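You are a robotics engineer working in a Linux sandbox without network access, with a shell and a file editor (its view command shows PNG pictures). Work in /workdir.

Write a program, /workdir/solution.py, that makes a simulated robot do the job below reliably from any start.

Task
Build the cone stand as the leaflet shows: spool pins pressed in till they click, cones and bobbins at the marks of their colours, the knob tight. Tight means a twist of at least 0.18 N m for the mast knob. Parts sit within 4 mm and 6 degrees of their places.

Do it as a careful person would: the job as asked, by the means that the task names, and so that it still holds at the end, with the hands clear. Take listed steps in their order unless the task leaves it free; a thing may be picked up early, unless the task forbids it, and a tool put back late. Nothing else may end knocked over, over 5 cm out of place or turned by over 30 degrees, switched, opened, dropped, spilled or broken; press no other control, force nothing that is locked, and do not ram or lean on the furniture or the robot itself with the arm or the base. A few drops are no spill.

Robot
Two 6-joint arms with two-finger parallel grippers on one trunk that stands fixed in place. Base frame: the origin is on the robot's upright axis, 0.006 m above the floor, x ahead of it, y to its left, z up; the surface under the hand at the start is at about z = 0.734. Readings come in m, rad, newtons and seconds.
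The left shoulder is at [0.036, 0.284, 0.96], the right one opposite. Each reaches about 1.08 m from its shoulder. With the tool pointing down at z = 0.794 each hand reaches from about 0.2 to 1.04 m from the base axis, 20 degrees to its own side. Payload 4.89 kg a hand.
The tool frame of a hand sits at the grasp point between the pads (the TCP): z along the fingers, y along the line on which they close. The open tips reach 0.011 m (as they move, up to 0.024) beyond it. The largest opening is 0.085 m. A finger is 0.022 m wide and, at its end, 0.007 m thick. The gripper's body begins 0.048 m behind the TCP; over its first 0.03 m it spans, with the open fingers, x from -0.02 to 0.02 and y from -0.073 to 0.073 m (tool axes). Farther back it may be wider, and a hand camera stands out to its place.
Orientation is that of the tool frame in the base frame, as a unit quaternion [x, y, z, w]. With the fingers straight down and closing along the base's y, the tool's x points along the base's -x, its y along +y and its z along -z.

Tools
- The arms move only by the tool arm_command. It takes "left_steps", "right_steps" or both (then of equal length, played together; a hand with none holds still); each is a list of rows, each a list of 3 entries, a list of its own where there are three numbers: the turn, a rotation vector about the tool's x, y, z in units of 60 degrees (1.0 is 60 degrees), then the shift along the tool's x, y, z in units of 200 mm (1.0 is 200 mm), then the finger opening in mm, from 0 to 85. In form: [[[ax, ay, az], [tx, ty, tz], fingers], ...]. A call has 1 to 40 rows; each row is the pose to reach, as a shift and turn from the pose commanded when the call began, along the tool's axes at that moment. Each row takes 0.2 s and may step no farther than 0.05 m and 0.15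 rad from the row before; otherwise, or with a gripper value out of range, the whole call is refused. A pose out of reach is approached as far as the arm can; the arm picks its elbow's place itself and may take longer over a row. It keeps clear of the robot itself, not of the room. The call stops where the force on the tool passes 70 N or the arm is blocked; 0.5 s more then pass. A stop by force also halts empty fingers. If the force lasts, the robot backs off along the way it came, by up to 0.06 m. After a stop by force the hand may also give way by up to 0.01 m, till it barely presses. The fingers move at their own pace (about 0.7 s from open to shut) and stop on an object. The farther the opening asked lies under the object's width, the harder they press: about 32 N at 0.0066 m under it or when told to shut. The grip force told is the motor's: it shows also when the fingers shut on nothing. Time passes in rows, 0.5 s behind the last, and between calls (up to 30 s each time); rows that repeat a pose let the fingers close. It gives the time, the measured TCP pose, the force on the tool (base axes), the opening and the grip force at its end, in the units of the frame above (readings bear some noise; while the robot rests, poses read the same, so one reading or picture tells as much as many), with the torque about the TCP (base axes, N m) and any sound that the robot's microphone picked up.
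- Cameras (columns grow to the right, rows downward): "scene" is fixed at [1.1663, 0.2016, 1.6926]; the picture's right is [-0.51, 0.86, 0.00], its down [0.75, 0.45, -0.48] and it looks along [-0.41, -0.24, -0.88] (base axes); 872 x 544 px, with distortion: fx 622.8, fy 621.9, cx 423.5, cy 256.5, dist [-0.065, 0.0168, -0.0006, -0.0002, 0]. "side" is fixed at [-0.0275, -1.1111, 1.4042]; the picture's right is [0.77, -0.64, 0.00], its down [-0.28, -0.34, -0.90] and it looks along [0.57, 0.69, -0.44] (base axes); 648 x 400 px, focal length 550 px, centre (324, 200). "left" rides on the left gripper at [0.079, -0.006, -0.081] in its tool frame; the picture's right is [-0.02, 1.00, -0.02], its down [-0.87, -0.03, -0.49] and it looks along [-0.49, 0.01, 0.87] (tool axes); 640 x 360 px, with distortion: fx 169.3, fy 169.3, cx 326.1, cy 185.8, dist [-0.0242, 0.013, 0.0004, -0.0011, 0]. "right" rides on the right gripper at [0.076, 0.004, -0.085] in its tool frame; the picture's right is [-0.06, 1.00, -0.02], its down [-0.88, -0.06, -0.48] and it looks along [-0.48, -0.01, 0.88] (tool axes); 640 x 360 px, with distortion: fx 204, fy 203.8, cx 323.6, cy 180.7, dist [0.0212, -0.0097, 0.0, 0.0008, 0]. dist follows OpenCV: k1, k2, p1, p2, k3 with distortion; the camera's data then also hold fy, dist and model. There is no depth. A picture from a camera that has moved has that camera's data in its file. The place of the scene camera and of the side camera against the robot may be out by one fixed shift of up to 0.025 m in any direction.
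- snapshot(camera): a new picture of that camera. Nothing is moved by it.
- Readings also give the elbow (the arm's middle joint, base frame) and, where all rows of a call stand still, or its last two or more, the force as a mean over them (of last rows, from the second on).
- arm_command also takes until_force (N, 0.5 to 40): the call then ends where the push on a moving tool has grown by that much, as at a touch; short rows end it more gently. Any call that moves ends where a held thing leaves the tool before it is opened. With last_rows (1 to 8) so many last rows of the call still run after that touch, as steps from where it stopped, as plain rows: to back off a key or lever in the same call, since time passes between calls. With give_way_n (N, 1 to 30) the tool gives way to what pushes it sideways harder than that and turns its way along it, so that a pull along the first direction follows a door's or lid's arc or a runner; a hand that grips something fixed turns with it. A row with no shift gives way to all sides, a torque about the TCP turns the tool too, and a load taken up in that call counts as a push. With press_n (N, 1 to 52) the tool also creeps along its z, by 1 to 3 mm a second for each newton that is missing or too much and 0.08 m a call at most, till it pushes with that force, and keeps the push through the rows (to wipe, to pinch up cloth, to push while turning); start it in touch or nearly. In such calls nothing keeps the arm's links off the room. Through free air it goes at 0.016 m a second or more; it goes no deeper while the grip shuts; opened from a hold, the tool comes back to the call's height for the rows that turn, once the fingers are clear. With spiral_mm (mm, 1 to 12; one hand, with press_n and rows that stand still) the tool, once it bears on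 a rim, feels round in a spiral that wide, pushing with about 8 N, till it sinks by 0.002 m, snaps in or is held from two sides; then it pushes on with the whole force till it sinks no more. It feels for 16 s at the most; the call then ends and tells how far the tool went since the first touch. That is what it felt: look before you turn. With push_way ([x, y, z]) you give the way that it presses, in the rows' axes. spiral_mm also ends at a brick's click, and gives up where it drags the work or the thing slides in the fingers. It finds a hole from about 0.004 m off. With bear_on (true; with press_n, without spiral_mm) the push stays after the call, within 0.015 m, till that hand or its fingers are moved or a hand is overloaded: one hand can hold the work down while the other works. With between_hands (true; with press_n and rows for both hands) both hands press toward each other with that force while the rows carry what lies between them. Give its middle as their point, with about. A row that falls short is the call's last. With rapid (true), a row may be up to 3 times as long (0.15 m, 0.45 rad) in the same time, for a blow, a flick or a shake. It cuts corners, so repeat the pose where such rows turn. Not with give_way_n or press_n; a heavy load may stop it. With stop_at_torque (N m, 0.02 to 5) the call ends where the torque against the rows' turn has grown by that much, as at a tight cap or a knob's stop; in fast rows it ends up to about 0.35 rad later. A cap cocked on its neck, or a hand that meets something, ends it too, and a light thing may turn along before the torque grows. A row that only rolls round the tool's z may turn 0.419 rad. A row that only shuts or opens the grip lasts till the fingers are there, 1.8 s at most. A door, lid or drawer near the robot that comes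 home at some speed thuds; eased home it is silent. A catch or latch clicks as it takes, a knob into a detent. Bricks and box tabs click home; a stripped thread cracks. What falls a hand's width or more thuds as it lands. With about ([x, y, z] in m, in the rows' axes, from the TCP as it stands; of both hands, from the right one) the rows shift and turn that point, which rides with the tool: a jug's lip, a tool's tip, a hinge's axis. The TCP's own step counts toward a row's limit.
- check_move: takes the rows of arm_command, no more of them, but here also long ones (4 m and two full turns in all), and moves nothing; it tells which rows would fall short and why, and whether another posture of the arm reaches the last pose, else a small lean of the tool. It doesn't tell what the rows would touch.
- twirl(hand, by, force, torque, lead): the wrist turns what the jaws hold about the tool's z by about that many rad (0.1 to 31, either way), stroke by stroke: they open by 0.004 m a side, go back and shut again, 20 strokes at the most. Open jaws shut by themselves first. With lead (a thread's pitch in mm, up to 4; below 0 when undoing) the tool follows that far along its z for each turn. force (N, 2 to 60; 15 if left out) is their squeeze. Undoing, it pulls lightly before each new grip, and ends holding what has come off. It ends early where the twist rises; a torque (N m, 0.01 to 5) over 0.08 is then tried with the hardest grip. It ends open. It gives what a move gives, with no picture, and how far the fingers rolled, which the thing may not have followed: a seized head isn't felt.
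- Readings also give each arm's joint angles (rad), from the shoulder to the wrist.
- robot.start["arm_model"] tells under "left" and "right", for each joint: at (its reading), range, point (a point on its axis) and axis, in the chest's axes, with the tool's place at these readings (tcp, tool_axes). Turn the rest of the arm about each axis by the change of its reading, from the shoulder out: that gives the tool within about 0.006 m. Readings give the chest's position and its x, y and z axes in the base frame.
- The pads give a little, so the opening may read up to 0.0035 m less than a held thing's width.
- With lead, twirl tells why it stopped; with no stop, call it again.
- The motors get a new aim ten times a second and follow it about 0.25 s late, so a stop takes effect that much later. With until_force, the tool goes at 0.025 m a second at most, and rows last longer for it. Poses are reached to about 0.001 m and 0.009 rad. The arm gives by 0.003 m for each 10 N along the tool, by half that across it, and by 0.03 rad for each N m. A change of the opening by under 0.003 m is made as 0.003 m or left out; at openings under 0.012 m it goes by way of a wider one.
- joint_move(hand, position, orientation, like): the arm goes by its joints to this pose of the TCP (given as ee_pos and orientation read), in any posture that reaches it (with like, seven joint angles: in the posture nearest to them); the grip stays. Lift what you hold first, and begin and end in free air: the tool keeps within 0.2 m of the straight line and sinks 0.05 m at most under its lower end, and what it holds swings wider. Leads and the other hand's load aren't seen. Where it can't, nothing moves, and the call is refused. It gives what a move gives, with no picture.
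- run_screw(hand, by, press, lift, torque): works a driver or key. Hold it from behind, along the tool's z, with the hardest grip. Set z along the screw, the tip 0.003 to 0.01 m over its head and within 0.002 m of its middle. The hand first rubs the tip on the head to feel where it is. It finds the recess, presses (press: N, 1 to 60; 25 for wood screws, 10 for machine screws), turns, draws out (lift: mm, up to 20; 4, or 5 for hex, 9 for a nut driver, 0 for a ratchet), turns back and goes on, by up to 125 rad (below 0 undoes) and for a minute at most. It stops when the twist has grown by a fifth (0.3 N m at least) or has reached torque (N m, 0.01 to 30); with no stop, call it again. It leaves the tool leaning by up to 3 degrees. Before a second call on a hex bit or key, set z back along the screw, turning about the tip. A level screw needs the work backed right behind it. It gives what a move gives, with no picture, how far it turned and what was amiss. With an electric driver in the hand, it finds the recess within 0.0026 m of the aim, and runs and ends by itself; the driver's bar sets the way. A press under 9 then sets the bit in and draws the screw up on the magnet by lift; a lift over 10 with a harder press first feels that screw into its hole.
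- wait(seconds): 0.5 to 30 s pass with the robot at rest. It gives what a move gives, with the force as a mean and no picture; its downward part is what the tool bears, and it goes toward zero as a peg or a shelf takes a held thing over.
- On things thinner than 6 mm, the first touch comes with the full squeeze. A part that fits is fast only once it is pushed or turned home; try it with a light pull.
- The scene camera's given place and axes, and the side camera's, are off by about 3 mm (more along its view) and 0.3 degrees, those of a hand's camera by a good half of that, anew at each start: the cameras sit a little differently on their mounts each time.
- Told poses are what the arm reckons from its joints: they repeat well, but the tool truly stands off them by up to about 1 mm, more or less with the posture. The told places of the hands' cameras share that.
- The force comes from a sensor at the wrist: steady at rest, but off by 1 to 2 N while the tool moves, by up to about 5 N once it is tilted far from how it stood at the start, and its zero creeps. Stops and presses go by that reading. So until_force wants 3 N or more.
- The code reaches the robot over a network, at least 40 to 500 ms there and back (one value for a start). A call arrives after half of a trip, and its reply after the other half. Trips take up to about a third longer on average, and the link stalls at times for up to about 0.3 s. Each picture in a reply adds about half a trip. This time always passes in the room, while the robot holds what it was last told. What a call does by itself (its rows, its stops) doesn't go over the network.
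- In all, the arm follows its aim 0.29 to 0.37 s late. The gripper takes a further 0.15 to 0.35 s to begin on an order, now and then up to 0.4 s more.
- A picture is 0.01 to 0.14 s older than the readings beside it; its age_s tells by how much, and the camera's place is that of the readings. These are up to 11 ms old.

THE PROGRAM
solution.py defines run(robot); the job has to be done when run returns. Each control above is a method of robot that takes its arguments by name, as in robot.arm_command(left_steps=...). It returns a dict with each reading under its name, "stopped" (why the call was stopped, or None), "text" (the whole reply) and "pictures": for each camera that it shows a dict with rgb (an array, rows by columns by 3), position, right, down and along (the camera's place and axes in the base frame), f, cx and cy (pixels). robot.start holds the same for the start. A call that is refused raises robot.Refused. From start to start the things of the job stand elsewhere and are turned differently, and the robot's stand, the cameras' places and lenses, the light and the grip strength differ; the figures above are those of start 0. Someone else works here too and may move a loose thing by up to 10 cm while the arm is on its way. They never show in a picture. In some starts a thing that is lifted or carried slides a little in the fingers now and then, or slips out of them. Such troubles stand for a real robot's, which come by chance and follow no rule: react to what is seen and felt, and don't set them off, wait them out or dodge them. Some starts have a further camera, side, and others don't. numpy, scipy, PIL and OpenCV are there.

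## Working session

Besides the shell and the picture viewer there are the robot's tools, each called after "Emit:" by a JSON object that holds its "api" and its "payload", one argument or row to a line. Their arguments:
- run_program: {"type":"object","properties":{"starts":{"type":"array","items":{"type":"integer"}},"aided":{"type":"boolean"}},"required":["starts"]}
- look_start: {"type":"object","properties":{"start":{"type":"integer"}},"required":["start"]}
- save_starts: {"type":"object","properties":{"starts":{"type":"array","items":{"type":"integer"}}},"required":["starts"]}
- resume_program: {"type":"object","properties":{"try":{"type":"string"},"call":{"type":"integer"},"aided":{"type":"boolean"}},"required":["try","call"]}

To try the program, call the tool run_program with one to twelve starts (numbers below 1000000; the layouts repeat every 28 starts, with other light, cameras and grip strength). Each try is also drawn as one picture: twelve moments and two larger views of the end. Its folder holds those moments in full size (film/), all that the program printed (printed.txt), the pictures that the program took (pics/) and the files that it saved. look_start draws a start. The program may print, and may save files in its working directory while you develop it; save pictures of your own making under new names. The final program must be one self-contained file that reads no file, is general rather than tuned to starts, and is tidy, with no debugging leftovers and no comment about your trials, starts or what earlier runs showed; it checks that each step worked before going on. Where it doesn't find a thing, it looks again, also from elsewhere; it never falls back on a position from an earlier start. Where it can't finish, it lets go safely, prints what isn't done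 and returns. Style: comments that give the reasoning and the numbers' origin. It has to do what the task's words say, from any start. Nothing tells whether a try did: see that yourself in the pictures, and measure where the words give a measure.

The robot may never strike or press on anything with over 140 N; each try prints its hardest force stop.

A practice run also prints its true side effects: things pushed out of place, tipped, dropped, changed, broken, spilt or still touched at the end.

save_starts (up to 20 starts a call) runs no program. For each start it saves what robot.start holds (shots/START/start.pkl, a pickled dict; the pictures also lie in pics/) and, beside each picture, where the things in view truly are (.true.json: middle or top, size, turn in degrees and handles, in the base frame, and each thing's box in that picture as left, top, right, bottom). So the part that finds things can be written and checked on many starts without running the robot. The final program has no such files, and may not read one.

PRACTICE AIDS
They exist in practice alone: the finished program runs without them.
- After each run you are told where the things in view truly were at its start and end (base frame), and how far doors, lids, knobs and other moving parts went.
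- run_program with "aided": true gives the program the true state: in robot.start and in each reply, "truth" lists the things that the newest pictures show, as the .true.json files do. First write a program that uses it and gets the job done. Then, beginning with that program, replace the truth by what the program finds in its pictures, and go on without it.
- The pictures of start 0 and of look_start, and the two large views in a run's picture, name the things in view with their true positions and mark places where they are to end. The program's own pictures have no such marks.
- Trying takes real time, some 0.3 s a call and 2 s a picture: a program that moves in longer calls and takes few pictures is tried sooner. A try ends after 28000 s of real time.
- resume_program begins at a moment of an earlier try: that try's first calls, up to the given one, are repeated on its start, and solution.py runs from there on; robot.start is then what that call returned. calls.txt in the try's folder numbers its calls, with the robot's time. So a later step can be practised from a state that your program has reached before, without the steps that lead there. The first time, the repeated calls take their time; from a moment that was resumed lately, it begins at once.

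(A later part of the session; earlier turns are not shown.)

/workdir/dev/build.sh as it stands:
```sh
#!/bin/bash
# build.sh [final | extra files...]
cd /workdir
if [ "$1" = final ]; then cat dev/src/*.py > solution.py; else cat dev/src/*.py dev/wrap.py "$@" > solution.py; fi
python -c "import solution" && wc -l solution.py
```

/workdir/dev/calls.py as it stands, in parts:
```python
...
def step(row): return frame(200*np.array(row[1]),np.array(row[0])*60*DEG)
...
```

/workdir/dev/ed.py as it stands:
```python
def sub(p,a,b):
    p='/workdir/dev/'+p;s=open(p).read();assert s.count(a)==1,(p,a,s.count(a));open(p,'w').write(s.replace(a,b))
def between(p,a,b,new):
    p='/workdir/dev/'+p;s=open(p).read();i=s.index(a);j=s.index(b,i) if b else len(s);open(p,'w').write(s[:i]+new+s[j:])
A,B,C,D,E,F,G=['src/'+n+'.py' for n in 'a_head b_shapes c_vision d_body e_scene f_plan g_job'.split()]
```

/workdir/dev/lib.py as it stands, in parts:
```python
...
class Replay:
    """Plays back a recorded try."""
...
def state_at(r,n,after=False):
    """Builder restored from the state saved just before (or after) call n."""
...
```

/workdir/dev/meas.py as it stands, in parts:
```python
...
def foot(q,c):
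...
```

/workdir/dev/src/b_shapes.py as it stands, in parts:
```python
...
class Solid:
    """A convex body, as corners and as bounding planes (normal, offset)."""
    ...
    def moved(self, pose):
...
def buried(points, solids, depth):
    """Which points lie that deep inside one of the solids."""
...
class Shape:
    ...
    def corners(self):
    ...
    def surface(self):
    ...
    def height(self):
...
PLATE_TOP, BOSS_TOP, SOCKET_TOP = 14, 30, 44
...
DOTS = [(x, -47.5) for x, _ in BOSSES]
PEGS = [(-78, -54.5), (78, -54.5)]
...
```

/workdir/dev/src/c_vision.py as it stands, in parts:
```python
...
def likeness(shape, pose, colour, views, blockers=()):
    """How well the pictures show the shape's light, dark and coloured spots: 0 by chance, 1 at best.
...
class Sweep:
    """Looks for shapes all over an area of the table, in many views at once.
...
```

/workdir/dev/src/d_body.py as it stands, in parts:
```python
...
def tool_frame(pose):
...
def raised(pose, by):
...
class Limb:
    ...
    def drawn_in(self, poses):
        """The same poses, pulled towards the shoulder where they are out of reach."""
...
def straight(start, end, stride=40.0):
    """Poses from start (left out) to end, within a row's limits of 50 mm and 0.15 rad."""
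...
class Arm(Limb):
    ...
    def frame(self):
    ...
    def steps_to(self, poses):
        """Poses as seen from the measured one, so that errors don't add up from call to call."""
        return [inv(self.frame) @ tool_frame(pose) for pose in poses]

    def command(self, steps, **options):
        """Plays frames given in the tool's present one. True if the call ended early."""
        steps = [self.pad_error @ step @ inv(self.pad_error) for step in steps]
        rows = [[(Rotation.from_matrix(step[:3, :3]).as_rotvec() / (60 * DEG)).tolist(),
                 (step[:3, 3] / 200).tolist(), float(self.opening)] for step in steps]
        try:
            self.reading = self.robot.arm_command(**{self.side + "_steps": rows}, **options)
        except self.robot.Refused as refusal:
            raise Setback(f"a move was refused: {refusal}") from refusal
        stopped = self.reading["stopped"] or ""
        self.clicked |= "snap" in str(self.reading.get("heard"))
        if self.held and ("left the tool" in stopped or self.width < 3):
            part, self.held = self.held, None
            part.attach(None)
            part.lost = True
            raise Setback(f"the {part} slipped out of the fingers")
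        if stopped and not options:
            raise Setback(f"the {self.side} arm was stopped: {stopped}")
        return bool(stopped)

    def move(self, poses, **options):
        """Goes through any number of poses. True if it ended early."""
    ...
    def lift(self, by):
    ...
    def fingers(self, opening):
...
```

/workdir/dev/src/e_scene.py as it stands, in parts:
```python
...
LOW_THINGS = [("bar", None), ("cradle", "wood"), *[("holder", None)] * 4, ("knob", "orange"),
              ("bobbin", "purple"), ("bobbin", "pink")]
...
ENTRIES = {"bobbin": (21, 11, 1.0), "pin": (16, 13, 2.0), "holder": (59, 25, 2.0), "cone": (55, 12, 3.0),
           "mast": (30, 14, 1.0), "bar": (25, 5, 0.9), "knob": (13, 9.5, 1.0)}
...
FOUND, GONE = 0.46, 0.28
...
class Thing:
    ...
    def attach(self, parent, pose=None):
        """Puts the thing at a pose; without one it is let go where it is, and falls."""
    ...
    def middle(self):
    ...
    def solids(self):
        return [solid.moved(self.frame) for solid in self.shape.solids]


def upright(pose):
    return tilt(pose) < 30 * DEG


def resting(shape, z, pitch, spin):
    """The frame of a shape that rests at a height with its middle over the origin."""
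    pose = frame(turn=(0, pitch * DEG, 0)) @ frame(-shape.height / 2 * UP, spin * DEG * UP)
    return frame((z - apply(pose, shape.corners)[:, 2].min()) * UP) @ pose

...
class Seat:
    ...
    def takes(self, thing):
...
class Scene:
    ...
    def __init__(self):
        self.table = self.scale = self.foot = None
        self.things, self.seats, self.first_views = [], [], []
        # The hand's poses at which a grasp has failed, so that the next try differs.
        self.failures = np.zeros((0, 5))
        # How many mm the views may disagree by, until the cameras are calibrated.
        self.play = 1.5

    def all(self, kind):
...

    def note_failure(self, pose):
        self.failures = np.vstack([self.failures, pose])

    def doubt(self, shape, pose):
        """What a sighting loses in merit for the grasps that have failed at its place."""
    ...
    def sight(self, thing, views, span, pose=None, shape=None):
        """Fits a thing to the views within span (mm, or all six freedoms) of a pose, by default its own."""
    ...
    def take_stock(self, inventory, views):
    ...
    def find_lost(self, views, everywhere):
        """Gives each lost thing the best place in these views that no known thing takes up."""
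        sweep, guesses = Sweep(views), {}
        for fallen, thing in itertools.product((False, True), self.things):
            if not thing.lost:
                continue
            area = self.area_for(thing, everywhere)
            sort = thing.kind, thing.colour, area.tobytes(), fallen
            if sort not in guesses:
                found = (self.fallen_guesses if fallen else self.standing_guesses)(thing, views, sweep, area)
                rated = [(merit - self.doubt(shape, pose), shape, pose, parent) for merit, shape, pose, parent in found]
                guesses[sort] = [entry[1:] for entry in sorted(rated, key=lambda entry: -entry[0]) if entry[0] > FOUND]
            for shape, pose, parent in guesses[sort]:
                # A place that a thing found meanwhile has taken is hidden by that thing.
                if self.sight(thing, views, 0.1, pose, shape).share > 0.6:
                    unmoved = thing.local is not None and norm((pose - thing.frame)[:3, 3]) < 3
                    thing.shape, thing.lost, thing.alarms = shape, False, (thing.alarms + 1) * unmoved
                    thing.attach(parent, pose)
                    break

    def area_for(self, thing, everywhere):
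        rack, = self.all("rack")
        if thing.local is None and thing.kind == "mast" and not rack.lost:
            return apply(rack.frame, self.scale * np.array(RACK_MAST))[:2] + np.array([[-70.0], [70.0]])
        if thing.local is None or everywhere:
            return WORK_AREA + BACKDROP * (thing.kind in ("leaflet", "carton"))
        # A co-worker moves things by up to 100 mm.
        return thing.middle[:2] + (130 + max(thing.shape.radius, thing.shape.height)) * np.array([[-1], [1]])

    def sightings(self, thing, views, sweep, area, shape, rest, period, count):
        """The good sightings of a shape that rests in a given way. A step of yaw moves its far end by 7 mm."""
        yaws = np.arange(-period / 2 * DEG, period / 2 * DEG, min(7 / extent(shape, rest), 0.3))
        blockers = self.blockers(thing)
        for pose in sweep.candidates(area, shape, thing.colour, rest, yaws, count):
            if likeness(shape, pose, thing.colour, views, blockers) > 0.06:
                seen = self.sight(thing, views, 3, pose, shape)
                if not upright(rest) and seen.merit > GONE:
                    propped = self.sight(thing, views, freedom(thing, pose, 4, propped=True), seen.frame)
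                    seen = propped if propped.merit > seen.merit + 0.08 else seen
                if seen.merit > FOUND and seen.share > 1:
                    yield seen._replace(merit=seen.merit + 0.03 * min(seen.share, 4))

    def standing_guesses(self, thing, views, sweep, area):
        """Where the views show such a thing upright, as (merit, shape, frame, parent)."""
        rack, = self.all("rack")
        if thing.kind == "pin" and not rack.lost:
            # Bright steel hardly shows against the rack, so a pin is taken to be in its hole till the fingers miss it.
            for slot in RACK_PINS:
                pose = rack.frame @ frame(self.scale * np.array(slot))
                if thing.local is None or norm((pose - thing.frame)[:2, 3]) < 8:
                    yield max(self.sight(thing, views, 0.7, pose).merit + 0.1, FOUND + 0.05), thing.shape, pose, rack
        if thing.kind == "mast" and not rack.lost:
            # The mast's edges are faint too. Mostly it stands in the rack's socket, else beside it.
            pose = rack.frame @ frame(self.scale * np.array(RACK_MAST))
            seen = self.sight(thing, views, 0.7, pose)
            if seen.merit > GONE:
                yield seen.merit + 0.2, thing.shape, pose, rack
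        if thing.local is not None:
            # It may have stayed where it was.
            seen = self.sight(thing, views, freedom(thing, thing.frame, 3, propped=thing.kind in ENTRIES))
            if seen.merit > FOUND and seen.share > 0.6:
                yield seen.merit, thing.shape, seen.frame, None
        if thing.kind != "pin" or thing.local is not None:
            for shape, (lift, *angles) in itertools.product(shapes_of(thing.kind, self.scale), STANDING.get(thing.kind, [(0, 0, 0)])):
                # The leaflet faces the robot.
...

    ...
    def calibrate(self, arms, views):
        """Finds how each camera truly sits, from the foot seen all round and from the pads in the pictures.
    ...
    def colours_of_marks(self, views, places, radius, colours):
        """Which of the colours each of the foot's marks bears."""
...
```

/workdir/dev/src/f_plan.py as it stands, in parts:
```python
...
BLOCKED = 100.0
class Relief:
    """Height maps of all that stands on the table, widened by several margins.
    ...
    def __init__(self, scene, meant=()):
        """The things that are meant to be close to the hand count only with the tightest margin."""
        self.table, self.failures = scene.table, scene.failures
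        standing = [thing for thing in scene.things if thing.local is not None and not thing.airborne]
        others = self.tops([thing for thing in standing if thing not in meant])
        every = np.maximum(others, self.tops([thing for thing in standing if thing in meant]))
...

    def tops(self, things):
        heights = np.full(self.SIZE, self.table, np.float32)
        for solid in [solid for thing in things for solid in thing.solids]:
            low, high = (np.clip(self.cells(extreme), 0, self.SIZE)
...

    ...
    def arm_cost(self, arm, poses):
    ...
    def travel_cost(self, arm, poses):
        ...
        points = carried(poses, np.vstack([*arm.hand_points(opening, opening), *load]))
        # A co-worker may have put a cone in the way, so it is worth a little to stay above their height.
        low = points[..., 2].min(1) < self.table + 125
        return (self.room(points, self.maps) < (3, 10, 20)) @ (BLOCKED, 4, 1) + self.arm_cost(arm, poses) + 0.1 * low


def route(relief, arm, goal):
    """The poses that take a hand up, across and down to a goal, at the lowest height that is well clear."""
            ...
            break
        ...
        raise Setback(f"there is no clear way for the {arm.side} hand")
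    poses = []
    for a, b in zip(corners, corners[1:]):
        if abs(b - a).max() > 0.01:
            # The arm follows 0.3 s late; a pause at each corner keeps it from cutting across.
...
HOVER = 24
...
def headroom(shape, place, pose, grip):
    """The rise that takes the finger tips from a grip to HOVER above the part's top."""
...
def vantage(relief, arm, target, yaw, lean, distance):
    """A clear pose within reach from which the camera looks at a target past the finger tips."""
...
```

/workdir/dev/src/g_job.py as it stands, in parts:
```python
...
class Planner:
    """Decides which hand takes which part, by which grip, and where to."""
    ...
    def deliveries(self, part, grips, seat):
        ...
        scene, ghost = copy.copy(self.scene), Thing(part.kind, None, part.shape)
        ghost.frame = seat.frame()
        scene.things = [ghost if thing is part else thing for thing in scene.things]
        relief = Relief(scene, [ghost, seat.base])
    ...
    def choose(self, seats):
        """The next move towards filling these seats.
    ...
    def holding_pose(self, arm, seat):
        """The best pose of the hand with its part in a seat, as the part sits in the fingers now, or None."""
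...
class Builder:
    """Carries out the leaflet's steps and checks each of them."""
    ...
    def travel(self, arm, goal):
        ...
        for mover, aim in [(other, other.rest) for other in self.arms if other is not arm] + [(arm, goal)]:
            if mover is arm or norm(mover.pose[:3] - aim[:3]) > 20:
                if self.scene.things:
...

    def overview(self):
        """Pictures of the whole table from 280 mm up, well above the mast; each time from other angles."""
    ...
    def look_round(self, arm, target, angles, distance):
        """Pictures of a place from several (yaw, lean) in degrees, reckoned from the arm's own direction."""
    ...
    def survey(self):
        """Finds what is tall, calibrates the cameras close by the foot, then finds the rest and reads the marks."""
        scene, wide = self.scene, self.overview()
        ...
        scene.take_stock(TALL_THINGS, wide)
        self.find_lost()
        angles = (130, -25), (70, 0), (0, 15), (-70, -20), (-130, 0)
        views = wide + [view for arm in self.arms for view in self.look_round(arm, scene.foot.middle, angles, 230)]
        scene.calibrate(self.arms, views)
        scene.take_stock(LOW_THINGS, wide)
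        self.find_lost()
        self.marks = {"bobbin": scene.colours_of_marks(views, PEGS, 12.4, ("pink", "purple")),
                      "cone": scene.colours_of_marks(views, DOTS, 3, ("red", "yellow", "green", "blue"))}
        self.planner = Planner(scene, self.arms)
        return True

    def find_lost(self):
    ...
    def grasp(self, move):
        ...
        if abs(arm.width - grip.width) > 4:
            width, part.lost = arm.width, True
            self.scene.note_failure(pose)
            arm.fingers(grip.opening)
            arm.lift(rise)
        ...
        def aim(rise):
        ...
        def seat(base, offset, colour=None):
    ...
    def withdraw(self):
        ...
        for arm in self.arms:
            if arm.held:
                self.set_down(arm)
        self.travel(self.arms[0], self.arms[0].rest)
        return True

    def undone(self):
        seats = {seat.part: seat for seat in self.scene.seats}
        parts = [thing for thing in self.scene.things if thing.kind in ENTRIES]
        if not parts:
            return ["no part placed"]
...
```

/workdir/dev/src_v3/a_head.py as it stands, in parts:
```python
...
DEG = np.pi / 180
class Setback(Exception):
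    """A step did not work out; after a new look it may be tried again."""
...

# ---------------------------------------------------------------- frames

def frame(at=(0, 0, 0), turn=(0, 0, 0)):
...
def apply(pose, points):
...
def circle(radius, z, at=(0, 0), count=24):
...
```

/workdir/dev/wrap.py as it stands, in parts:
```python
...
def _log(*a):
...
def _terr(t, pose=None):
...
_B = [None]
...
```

```bash
cd /workdir; export OMP_NUM_THREADS=1; cat > /tmp/e4.py <<'EOF'
exec(open('/workdir/dev/ed.py').read())
sub(A,'''# ---------------------------------------------------------------- frames
''','''class Bump(Setback):
    """The arm has met something on a way that was taken to be clear."""


# ---------------------------------------------------------------- frames
''')
sub(D,'''raise Setback(f"the {self.side} arm was stopped''','''raise Bump(f"the {self.side} arm was stopped''')
sub(E,'''        return [solid.moved(self.frame) for solid in self.shape.solids]

''','''        return [solid.moved(self.frame) for solid in self.shape.solids]

    def room(self, table):
        """The solids to keep clear of. A lost part may stand anywhere near its last place, even on a boss."""
        solids = [] if self.airborne else self.solids
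        if self.kind in ENTRIES and (self.lost or isinstance(self.parent, Thing) and self.parent.lost):
            levels = table, table + BOSS_TOP + self.shape.height
            solids.append(Solid(np.vstack([circle(110, z, self.middle[:2]) for z in levels])))
        return solids

''')
sub(E,'''        self.failures = np.zeros((0, 5))
''','''        self.failures = np.zeros((0, 5))
        # The height up to which a hand has met something unseen on its way.
        self.unsafe = 0.0
''')
sub(F,'''        self.table, self.failures = scene.table, scene.failures
        standing = [thing for thing in scene.things if thing.local is not None and not thing.airborne]
''','''        self.table, self.failures, self.unsafe = scene.table, scene.failures, scene.unsafe
        standing = [thing for thing in scene.things if thing.local is not None]
''')
sub(F,"for thing in things for solid in thing.solids]","for thing in things for solid in thing.room(self.table)]")
sub(F,'''        # A co-worker may have put a cone in the way, so it is worth a little to stay above their height.
        low = points[..., 2].min(1) < self.table + 125
        return (self.room(points, self.maps) < (3, 10, 20)) @ (BLOCKED, 4, 1) + self.arm_cost(arm, poses) + 0.1 * low
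''','''        lowest = points[..., 2].min(1)
        # A co-worker may have put a cone in the way of a hand that has not looked yet, so it had better pass higher.
        low = 0.1 * (lowest < self.table + 125) * (not load) + (lowest < self.unsafe)
        return (self.room(points, self.maps) < (3, 10, 20)) @ (BLOCKED, 4, 1) + self.arm_cost(arm, poses) + low
''')
sub(F,'''    poses = []
    for a, b in zip(corners, corners[1:]):
''','''    if arm.held:
        # A part is carried low as far as the way is clear, since from higher up it would bounce and roll away.
        way, rise = straight(start, raised(goal, start[2] - goal[2]), 12), corners[1][2] - start[2]
        costs = sum(relief.travel_cost(arm, arm.drawn_in(raised(way, by))) for by in np.arange(0, rise + 1, 30))
        for climb in way[np.cumsum(costs) == 0][-2:-1]:
            corners[1:2] = climb, raised(climb, rise)
    poses = []
    for a, b in zip(corners, corners[1:]):
''')
between(E,"        sweep, guesses = Sweep(views), {}\n","    def area_for",'''        sweep, cache = Sweep(views), {}
        # Parts on another face are only looked for if no upright one is left.
        for ways, thing in itertools.product(([self.standing_guesses], [self.standing_guesses, self.fallen_guesses]), self.things):
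            if not thing.lost:
                continue
            area, guesses = self.area_for(thing, everywhere), []
            for way in ways:
                sort = way, thing.kind, thing.colour, thing.local is None or thing
                if sort not in cache:
                    cache[sort] = list(way(thing, views, sweep, area))
                guesses += [(merit - self.doubt(shape, pose), shape, pose, parent) for merit, shape, pose, parent in cache[sort]]
            for merit, shape, pose, parent in sorted(guesses, key=lambda guess: -guess[0]):
                # A doubtful place will do in the last resort. One that another thing has taken is hidden by it.
                if (merit > FOUND or everywhere and len(ways) > 1) and self.sight(thing, views, 0.1, pose, shape).share > 0.6:
                    unmoved = thing.local is not None and norm((pose - thing.frame)[:3, 3]) < 3
                    thing.shape, thing.lost, thing.alarms = shape, False, (thing.alarms + 1) * unmoved
                    thing.attach(parent, pose)
                    break

''')
sub(E,'''            if likeness(shape, pose, thing.colour, views, blockers) > 0.06:
''','''            overlap = buried(apply(pose, shape.surface[::7]), blockers, 2).mean()
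            if (overlap < 0.1 or thing.kind == "carton") and likeness(shape, pose, thing.colour, views, blockers) > 0.06:
''')
sub(E,'''        if thing.local is not None:
            # It may have stayed''','''        if thing.local is not None and not thing.airborne:
            # It may have stayed''')
sub(E,'''        if thing.kind != "pin" or thing.local is not None:
''','''        # A pin does not stand on its chamfered end.
        if thing.kind != "pin":
''')
sub(E,'''for pose in poses]
        for lift''','''for pose in poses
                 if norm(pose[:2, 3] - thing.middle[:2]) < 15]
        for lift''')
sub(G,'''                part.lost = True
            raise Setback(f"no hand can get at''','''                part.lost = True
                self.scene.note_failure(np.r_[part.middle, 0, 0])
            raise Setback(f"no hand can get at''')
between(G,"            if mover is arm or norm(mover.pose","    def overview",'''            if mover is not arm and norm(mover.pose[:3] - aim[:3]) < 20:
                continue
            try:
                if self.scene.things:
                    mover.move(route(Relief(self.scene), mover, aim))
                else:
                    above = raised(mover.pose, max(aim[2] - mover.pose[2], 0))
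                    mover.move([*straight(mover.pose, above), *straight(above, aim), aim])
            except Bump:
                self.scene.unsafe = max(self.scene.unsafe, mover.pose[2])
                raise

''')
sub(G,'''        views = wide + [view for arm in self.arms for view in self.look_round(arm, scene.foot.middle, angles, 230)]
        scene.calibrate(self.arms, views)
        scene.take_stock(LOW_THINGS, wide)
        self.find_lost()
        self.marks = {"bobbin": scene.colours_of_marks(views, PEGS, 12.4, ("pink", "purple")),
                      "cone": scene.colours_of_marks(views, DOTS, 3, ("red", "yellow", "green", "blue"))}
        self.planner = Planner(scene, self.arms)
        return True
''','''        views = wide + [view for arm in self.arms for view in self.look_round(arm, scene.foot.middle, angles, 230)]
        scene.calibrate(self.arms, views)
        self.marks = {"bobbin": scene.colours_of_marks(views, PEGS, 12.4, ("pink", "purple")),
                      "cone": scene.colours_of_marks(views, DOTS, 3, ("red", "yellow", "green", "blue"))}
''')
sub(G,'''        """Finds what is tall, calibrates the cameras close by the foot, then finds the rest and reads the marks."""''','''        """Finds what is tall, so that the hands can get close to the foot, and then the rest."""''')
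sub(G,'''        self.find_lost()
        angles = (130''','''        self.find_lost()
        self.study_foot(wide)
        scene.take_stock(LOW_THINGS, wide)
        self.find_lost()
        self.planner = Planner(scene, self.arms)
        return True

    def study_foot(self, wide):
        """Calibrates the cameras on close pictures of the foot from all sides, and reads the colours of its marks."""
        scene = self.scene
        angles = (130''')
sub(G,'''                part.lost = True
                self.scene.note_failure(pose)
                arm.lift(rise - short)
''','''                self.scene.miss(part, pose)
                arm.lift(rise - short)
''')
sub(G,'''            width, part.lost = arm.width, True
            self.scene.note_failure(pose)
''','''            width = arm.width
            self.scene.miss(part, pose)
''')
sub(G,'''                part.lost = True
                self.scene.note_failure(np.r_[part.middle, 0, 0])
''','''                self.scene.miss(part, np.r_[part.middle, 0, 0])
''')
sub(E,'''    def note_failure(self, pose):
        self.failures = np.vstack([self.failures, pose])
''','''    def miss(self, part, pose):
        """Notes that a hand could not take a part at a pose. For one in the rack, first the rack is looked for."""
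        part.lost = self.doubt(part.shape, part.frame) > 0
        (part.parent or part).lost = True
        self.failures = np.vstack([self.failures, pose])
''')
EOF
python /tmp/e4.py; cat > dev/x_drop.py <<'EOF'

_P = dict(bobbin=.7, pin=.6, holder=.35, cone=.25, mast=.8, bar=.9, knob=.9)
_DROPPED = []; _DICE = []
_travel = Builder.travel
def _t(b, arm, goal):
    part = arm.held
    if not _DICE: _DICE.append(np.random.default_rng(int(abs(arm.mount).sum() * 1e6)))
    if part and part not in _DROPPED:
        _DROPPED.append(part)
        if _DICE[0].random() < _P[part.kind]:
            poses = route(Relief(b.scene), arm, goal); k = _DICE[0].integers(1, max(len(poses) - 2, 2))
            arm.move(poses[:k]); _log('DROP', part, 'row', k, len(poses), part.middle.round() - (0, 0, b.scene.table))
            arm.held = None; arm.opening = min(arm.grip.opening + 16, 85); arm.move([*poses[k:k + 3], poses[min(k + 2, len(poses) - 1)]]); arm.lift(40); arm.held = part
            try: arm.fingers(0)
            finally:
                if part.kind in ('pin', 'mast', 'bar') and not arm.held:
                    n, b.overviews = b.overviews, 0; _log('EXTRA begin'); b.overview(); b.overviews = n; _log('EXTRA end', _terr(part))
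    return _travel(b, arm, goal)
Builder.travel = _t
_keep_at = Builder.keep_at
def _k(step, tries):
    b = _B[0]
    if getattr(step, '__name__', '') != 'advance': return _keep_at(step, tries)
    bad = 0
    for _ in range(40):
        try:
            if step(): return
            bad = 0
        except Setback as e:
            bad += 3 if 'to be seen' in str(e) else 1
            if bad > 6 and not any(a.held for a in b.arms):
                bad = 0; S = b.scene; gone = [t for t in S.things if t.lost and t.kind in ENTRIES] or [b.move.part]
                _log('GIVEUP', *gone); print('GIVEUP', *gone)
                for t in gone:
                    if t.kind in ('mast', 'knob'): raise
                    S.things.remove(t)
                    for s in [s for s in S.seats if not s.part and s.takes(t)][:1]: S.seats.remove(s)
Builder.keep_at = staticmethod(_k)
Builder.tighten = lambda b: True
EOF
dev/build.sh dev/x_drop.py; grep -h -B12 'not where' runs/01[134]*/log.txt | grep -e MOVE -e 'not where' | cut -c1-70 | head -50; (time python dev/mksurvey.py 014_start73 014_start75) 2>&1 | tail -6
```

```text
2259 solution.py
[51 127s] MOVE left pink bobbin cost 0.4 yaw -105 lean -12 grip [ 3.  
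[56 148s] SETBACK the purple bobbin is not where it was
[63 165s] MOVE left pink bobbin cost 0.4 yaw -105 lean -12 grip [ 3.  
[65 170s] SETBACK the pink bobbin is not where it was
[72 188s] MOVE left pink bobbin cost 0.7 yaw -105 lean -12 grip [ 3.  
[84 216s] MOVE right purple bobbin cost 0.0 yaw 30 lean -0 grip [ 0.  
[89 231s] SETBACK the holder is not where it was
[96 247s] MOVE right purple bobbin cost 0.0 yaw 30 lean -0 grip [ 0.  
[98 253s] SETBACK the holder is not where it was
[50 114s] MOVE right purple bobbin cost 0.0 yaw 30 lean 0 grip [ 0.  0
[53 125s] SETBACK the holder is not where it was
[60 140s] MOVE right purple bobbin cost 0.0 yaw 30 lean 0 grip [ 0.  0
[62 146s] SETBACK the holder is not where it was
[251 610s] MOVE right mast cost 0.7 yaw -138 lean -24 grip [  0.   6. 
[267 656s] MOVE left bar cost 0.6 yaw -5 lean -17 grip [ 3.  0. 28.] -
[271 669s] SETBACK the cradle is not where it was
[278 683s] MOVE left bar cost 0.6 yaw -5 lean -17 grip [ 3.  0. 28.] -
[280 689s] SETBACK the cradle is not where it was
[51 123s] MOVE right pink bobbin cost 0.0 yaw 30 lean -0 grip [ 0.  0.
[54 135s] SETBACK the pink bobbin is not where it was
[170 455s] MOVE right holder cost 0.0 yaw -15 lean 0 grip [ 0.  0. 32.
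[181 483s] MOVE right holder cost 0.7 yaw -180 lean -18 grip [ 4.  0. 
[184 494s] SETBACK the holder is not where it was
[144 393s] MOVE right holder cost 0.0 yaw -15 lean 0 grip [ 0.  0. 32.
[147 402s] SETBACK the holder is not where it was
[154 418s] MOVE right holder cost 0.0 yaw -15 lean 0 grip [ 0.  0. 32.
[156 427s] SETBACK the holder is not where it was
[94 264s] MOVE right pin cost 0.3 yaw -1 lean 0 grip [ 0.  0. 68.] -> 
[96 270s] SETBACK the cradle is not where it was
[195 523s] MOVE left red cone cost 0.1 yaw -15 lean 0 grip [ 0.  0. 82
[209 563s] MOVE right yellow cone cost 0.0 yaw 30 lean 0 grip [ 0.  0.
[215 580s] SETBACK the yellow cone is not where it was
[120 310s] MOVE right pin cost 0.1 yaw -100 lean -0 grip [ 0.  0. 71.]
[131 338s] MOVE right pin cost 0.0 yaw -9 lean 0 grip [ 0.  0. 71.] ->
[138 356s] SETBACK the pin is not where it was
[139 360s] MOVE right holder cost 0.1 yaw -0 lean 6 grip [-1.  0. 33.]
[142 369s] SETBACK the holder is not where it was
014_start73 n10  minag 0.52 cpu 88 
014_start75 n10  minag 0.49 cpu 93 

real	1m35.102s
user	3m0.515s
sys	0m1.471s
```

```bash
cd /workdir; export OMP_NUM_THREADS=1; python - <<'EOF'
exec(open('/workdir/dev/ed.py').read())
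sub(G,"        ghost.frame = seat.frame()\n","        ghost.frame, ghost.lost = seat.frame(), False\n")
EOF
cat > dev/dry.py <<'EOF'
# dry run of planning + routes on a saved state with an ideal robot
exec(open('/workdir/dev/lib.py').read())
r=Replay(sys.argv[1])
for k in sorted(r.states)[:-1]:
    B=state_at(r,k);S=B.scene;empty=[s for s in S.seats if not s.part]
    if not empty: continue
    m=B.planner.choose(empty);a=m.arm;p=raised(m.pose,headroom(m.part.shape,m.part.frame,m.pose,m.grip));T=tool_frame(p)
    a.reading={**a.reading,a.side+'_ee_pos':T[:3,3]/1e3,a.side+'_orientation':Rotation.from_matrix(T[:3,:3]).as_quat(),a.side+'_gripper_width':m.grip.width/1e3}
    m.part.attach(a,a.frame@inv(m.grip.frame));a.held,a.grip=m.part,m.grip
    h=B.planner.holding_pose(a,m.seat);R=route(Relief(S),a,raised(h,m.seat.depth+HOVER))
    print(k,m.part,'%.1f'%m.cost,(R[:,2]-p[2]).round().astype(int),'d',int(norm((h-p)[:2])))
    m.part.attach(None);m.part.lost=True;a.held=None
    if m.part.kind=='mast': print([vantage(Relief(S),a,np.r_[m.part.middle[:2],S.table],y*DEG,l*DEG,290).round() for y,l in ((0,-16),(70,8))])
EOF
python dev/dry.py 014_start78; python - <<'EOF'
exec(open('/workdir/dev/lib.py').read())
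S=pickle.load(open('/tmp/sv/014_start73.pkl','rb'))[0];print([(t.kind,t.lost or t.frame[:3,3].round()) for t in S.things if t.kind in('cradle','carton','rack')])
EOF
dev/build.sh dev/x_drop.py
```

```text
51 purple bobbin 0.0 [ 0  0  0  0  0 26 26 26 26 26 26] d 178
63 pink bobbin 0.0 [-1 -1 -1 -1 -1 26 26 26 26 26 26] d 207
77 pin 0.3 [30 60 60 60 60 60 60 60 60 60 60 60 60 60 60 60 60 60 60 60 60 27 -5 -5] d 453
96 pin 0.1 [ 0  0  0  0  0  0  0  0  0  0  0  0  0  0  0  0  0 -5 -5] d 195
113 pin 0.1 [ 0  0  0  0  0  0  0  0  0  0 -5 -5] d 238
128 pin 0.8 [ 0  0  0  0  0  0  0  0  0  0 30 60 60 60 60 60 60 60 60 60 60 27 -5 -5] d 402
144 holder 0.1 [ 0  0  0  0  0  0 33 65 65 65 65 65 65 65 65 65 65 65 65 65 65 65 65 65 65] d 630
158 holder 0.0 [ 0  0 33 65 65 65 65 65 65 65 65 65 65 65 65 65 65 65 65 65] d 467
170 holder 0.0 [ 0  0  0  0  0  0 33 65 65 65 65 65 65 65] d 190
181 holder 0.1 [ 0  0  0  0  0  0  0 33 65 65 65 65 65 65 65 65 65 65 65] d 454
192 red cone 0.3 [ 0  0  0  0  0  0  0  0  0  0 26 53 53 53 53 53 53 53 53 53 53 53 53 53 53 53 53] d 116
208 yellow cone 0.8 [  0   0   0   0   0   0  30  60  91 121 121 121 121 121 121 121 121 121 121 121 121  91  61  61] d 274
220 green cone 0.0 [  0   0   0   0   0   0   0  28  56  85 113 113 113 113 113 113 113 113  83  53  53] d 349
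235 blue cone 3.3 [ -1  -1  -1  -1  30  60  91 121 121 121 121 121 121 121 121 121 121 121 121 121  91  61  61] d 410
249 mast 0.3 [  0   0   0   0   0   0   0   0   0   0   0   0   0   0   0 -26 -26] d 404
[array([ 841., -530., 1011.,   -0.,   -0.]), array([ 875., -567., 1018.,    1.,    0.])]
262 bar 3.0 [ -1  -1  -1  -1  -1  -1  -1  -1  -1  -1  -1  -1  -1  -1  -1  -1 -24 -24] d 329
274 bar 0.9 [ 34  67 101 134 168 202 202 202 202 202 202 202 202 202 202 202 202 202 202 202 202 202 202 202 202 202 202 202 202] d 227
290 knob 0.4 [  0   0   0   0  33  66  99 133 166 199 199 199 199 199 199 199 199 199] d 265
[('rack', array([ 939., -379.,  739.])), ('carton', array([1208.,  492.,  739.])), ('cradle', array([700., 305., 739.]))]
2259 solution.py
```

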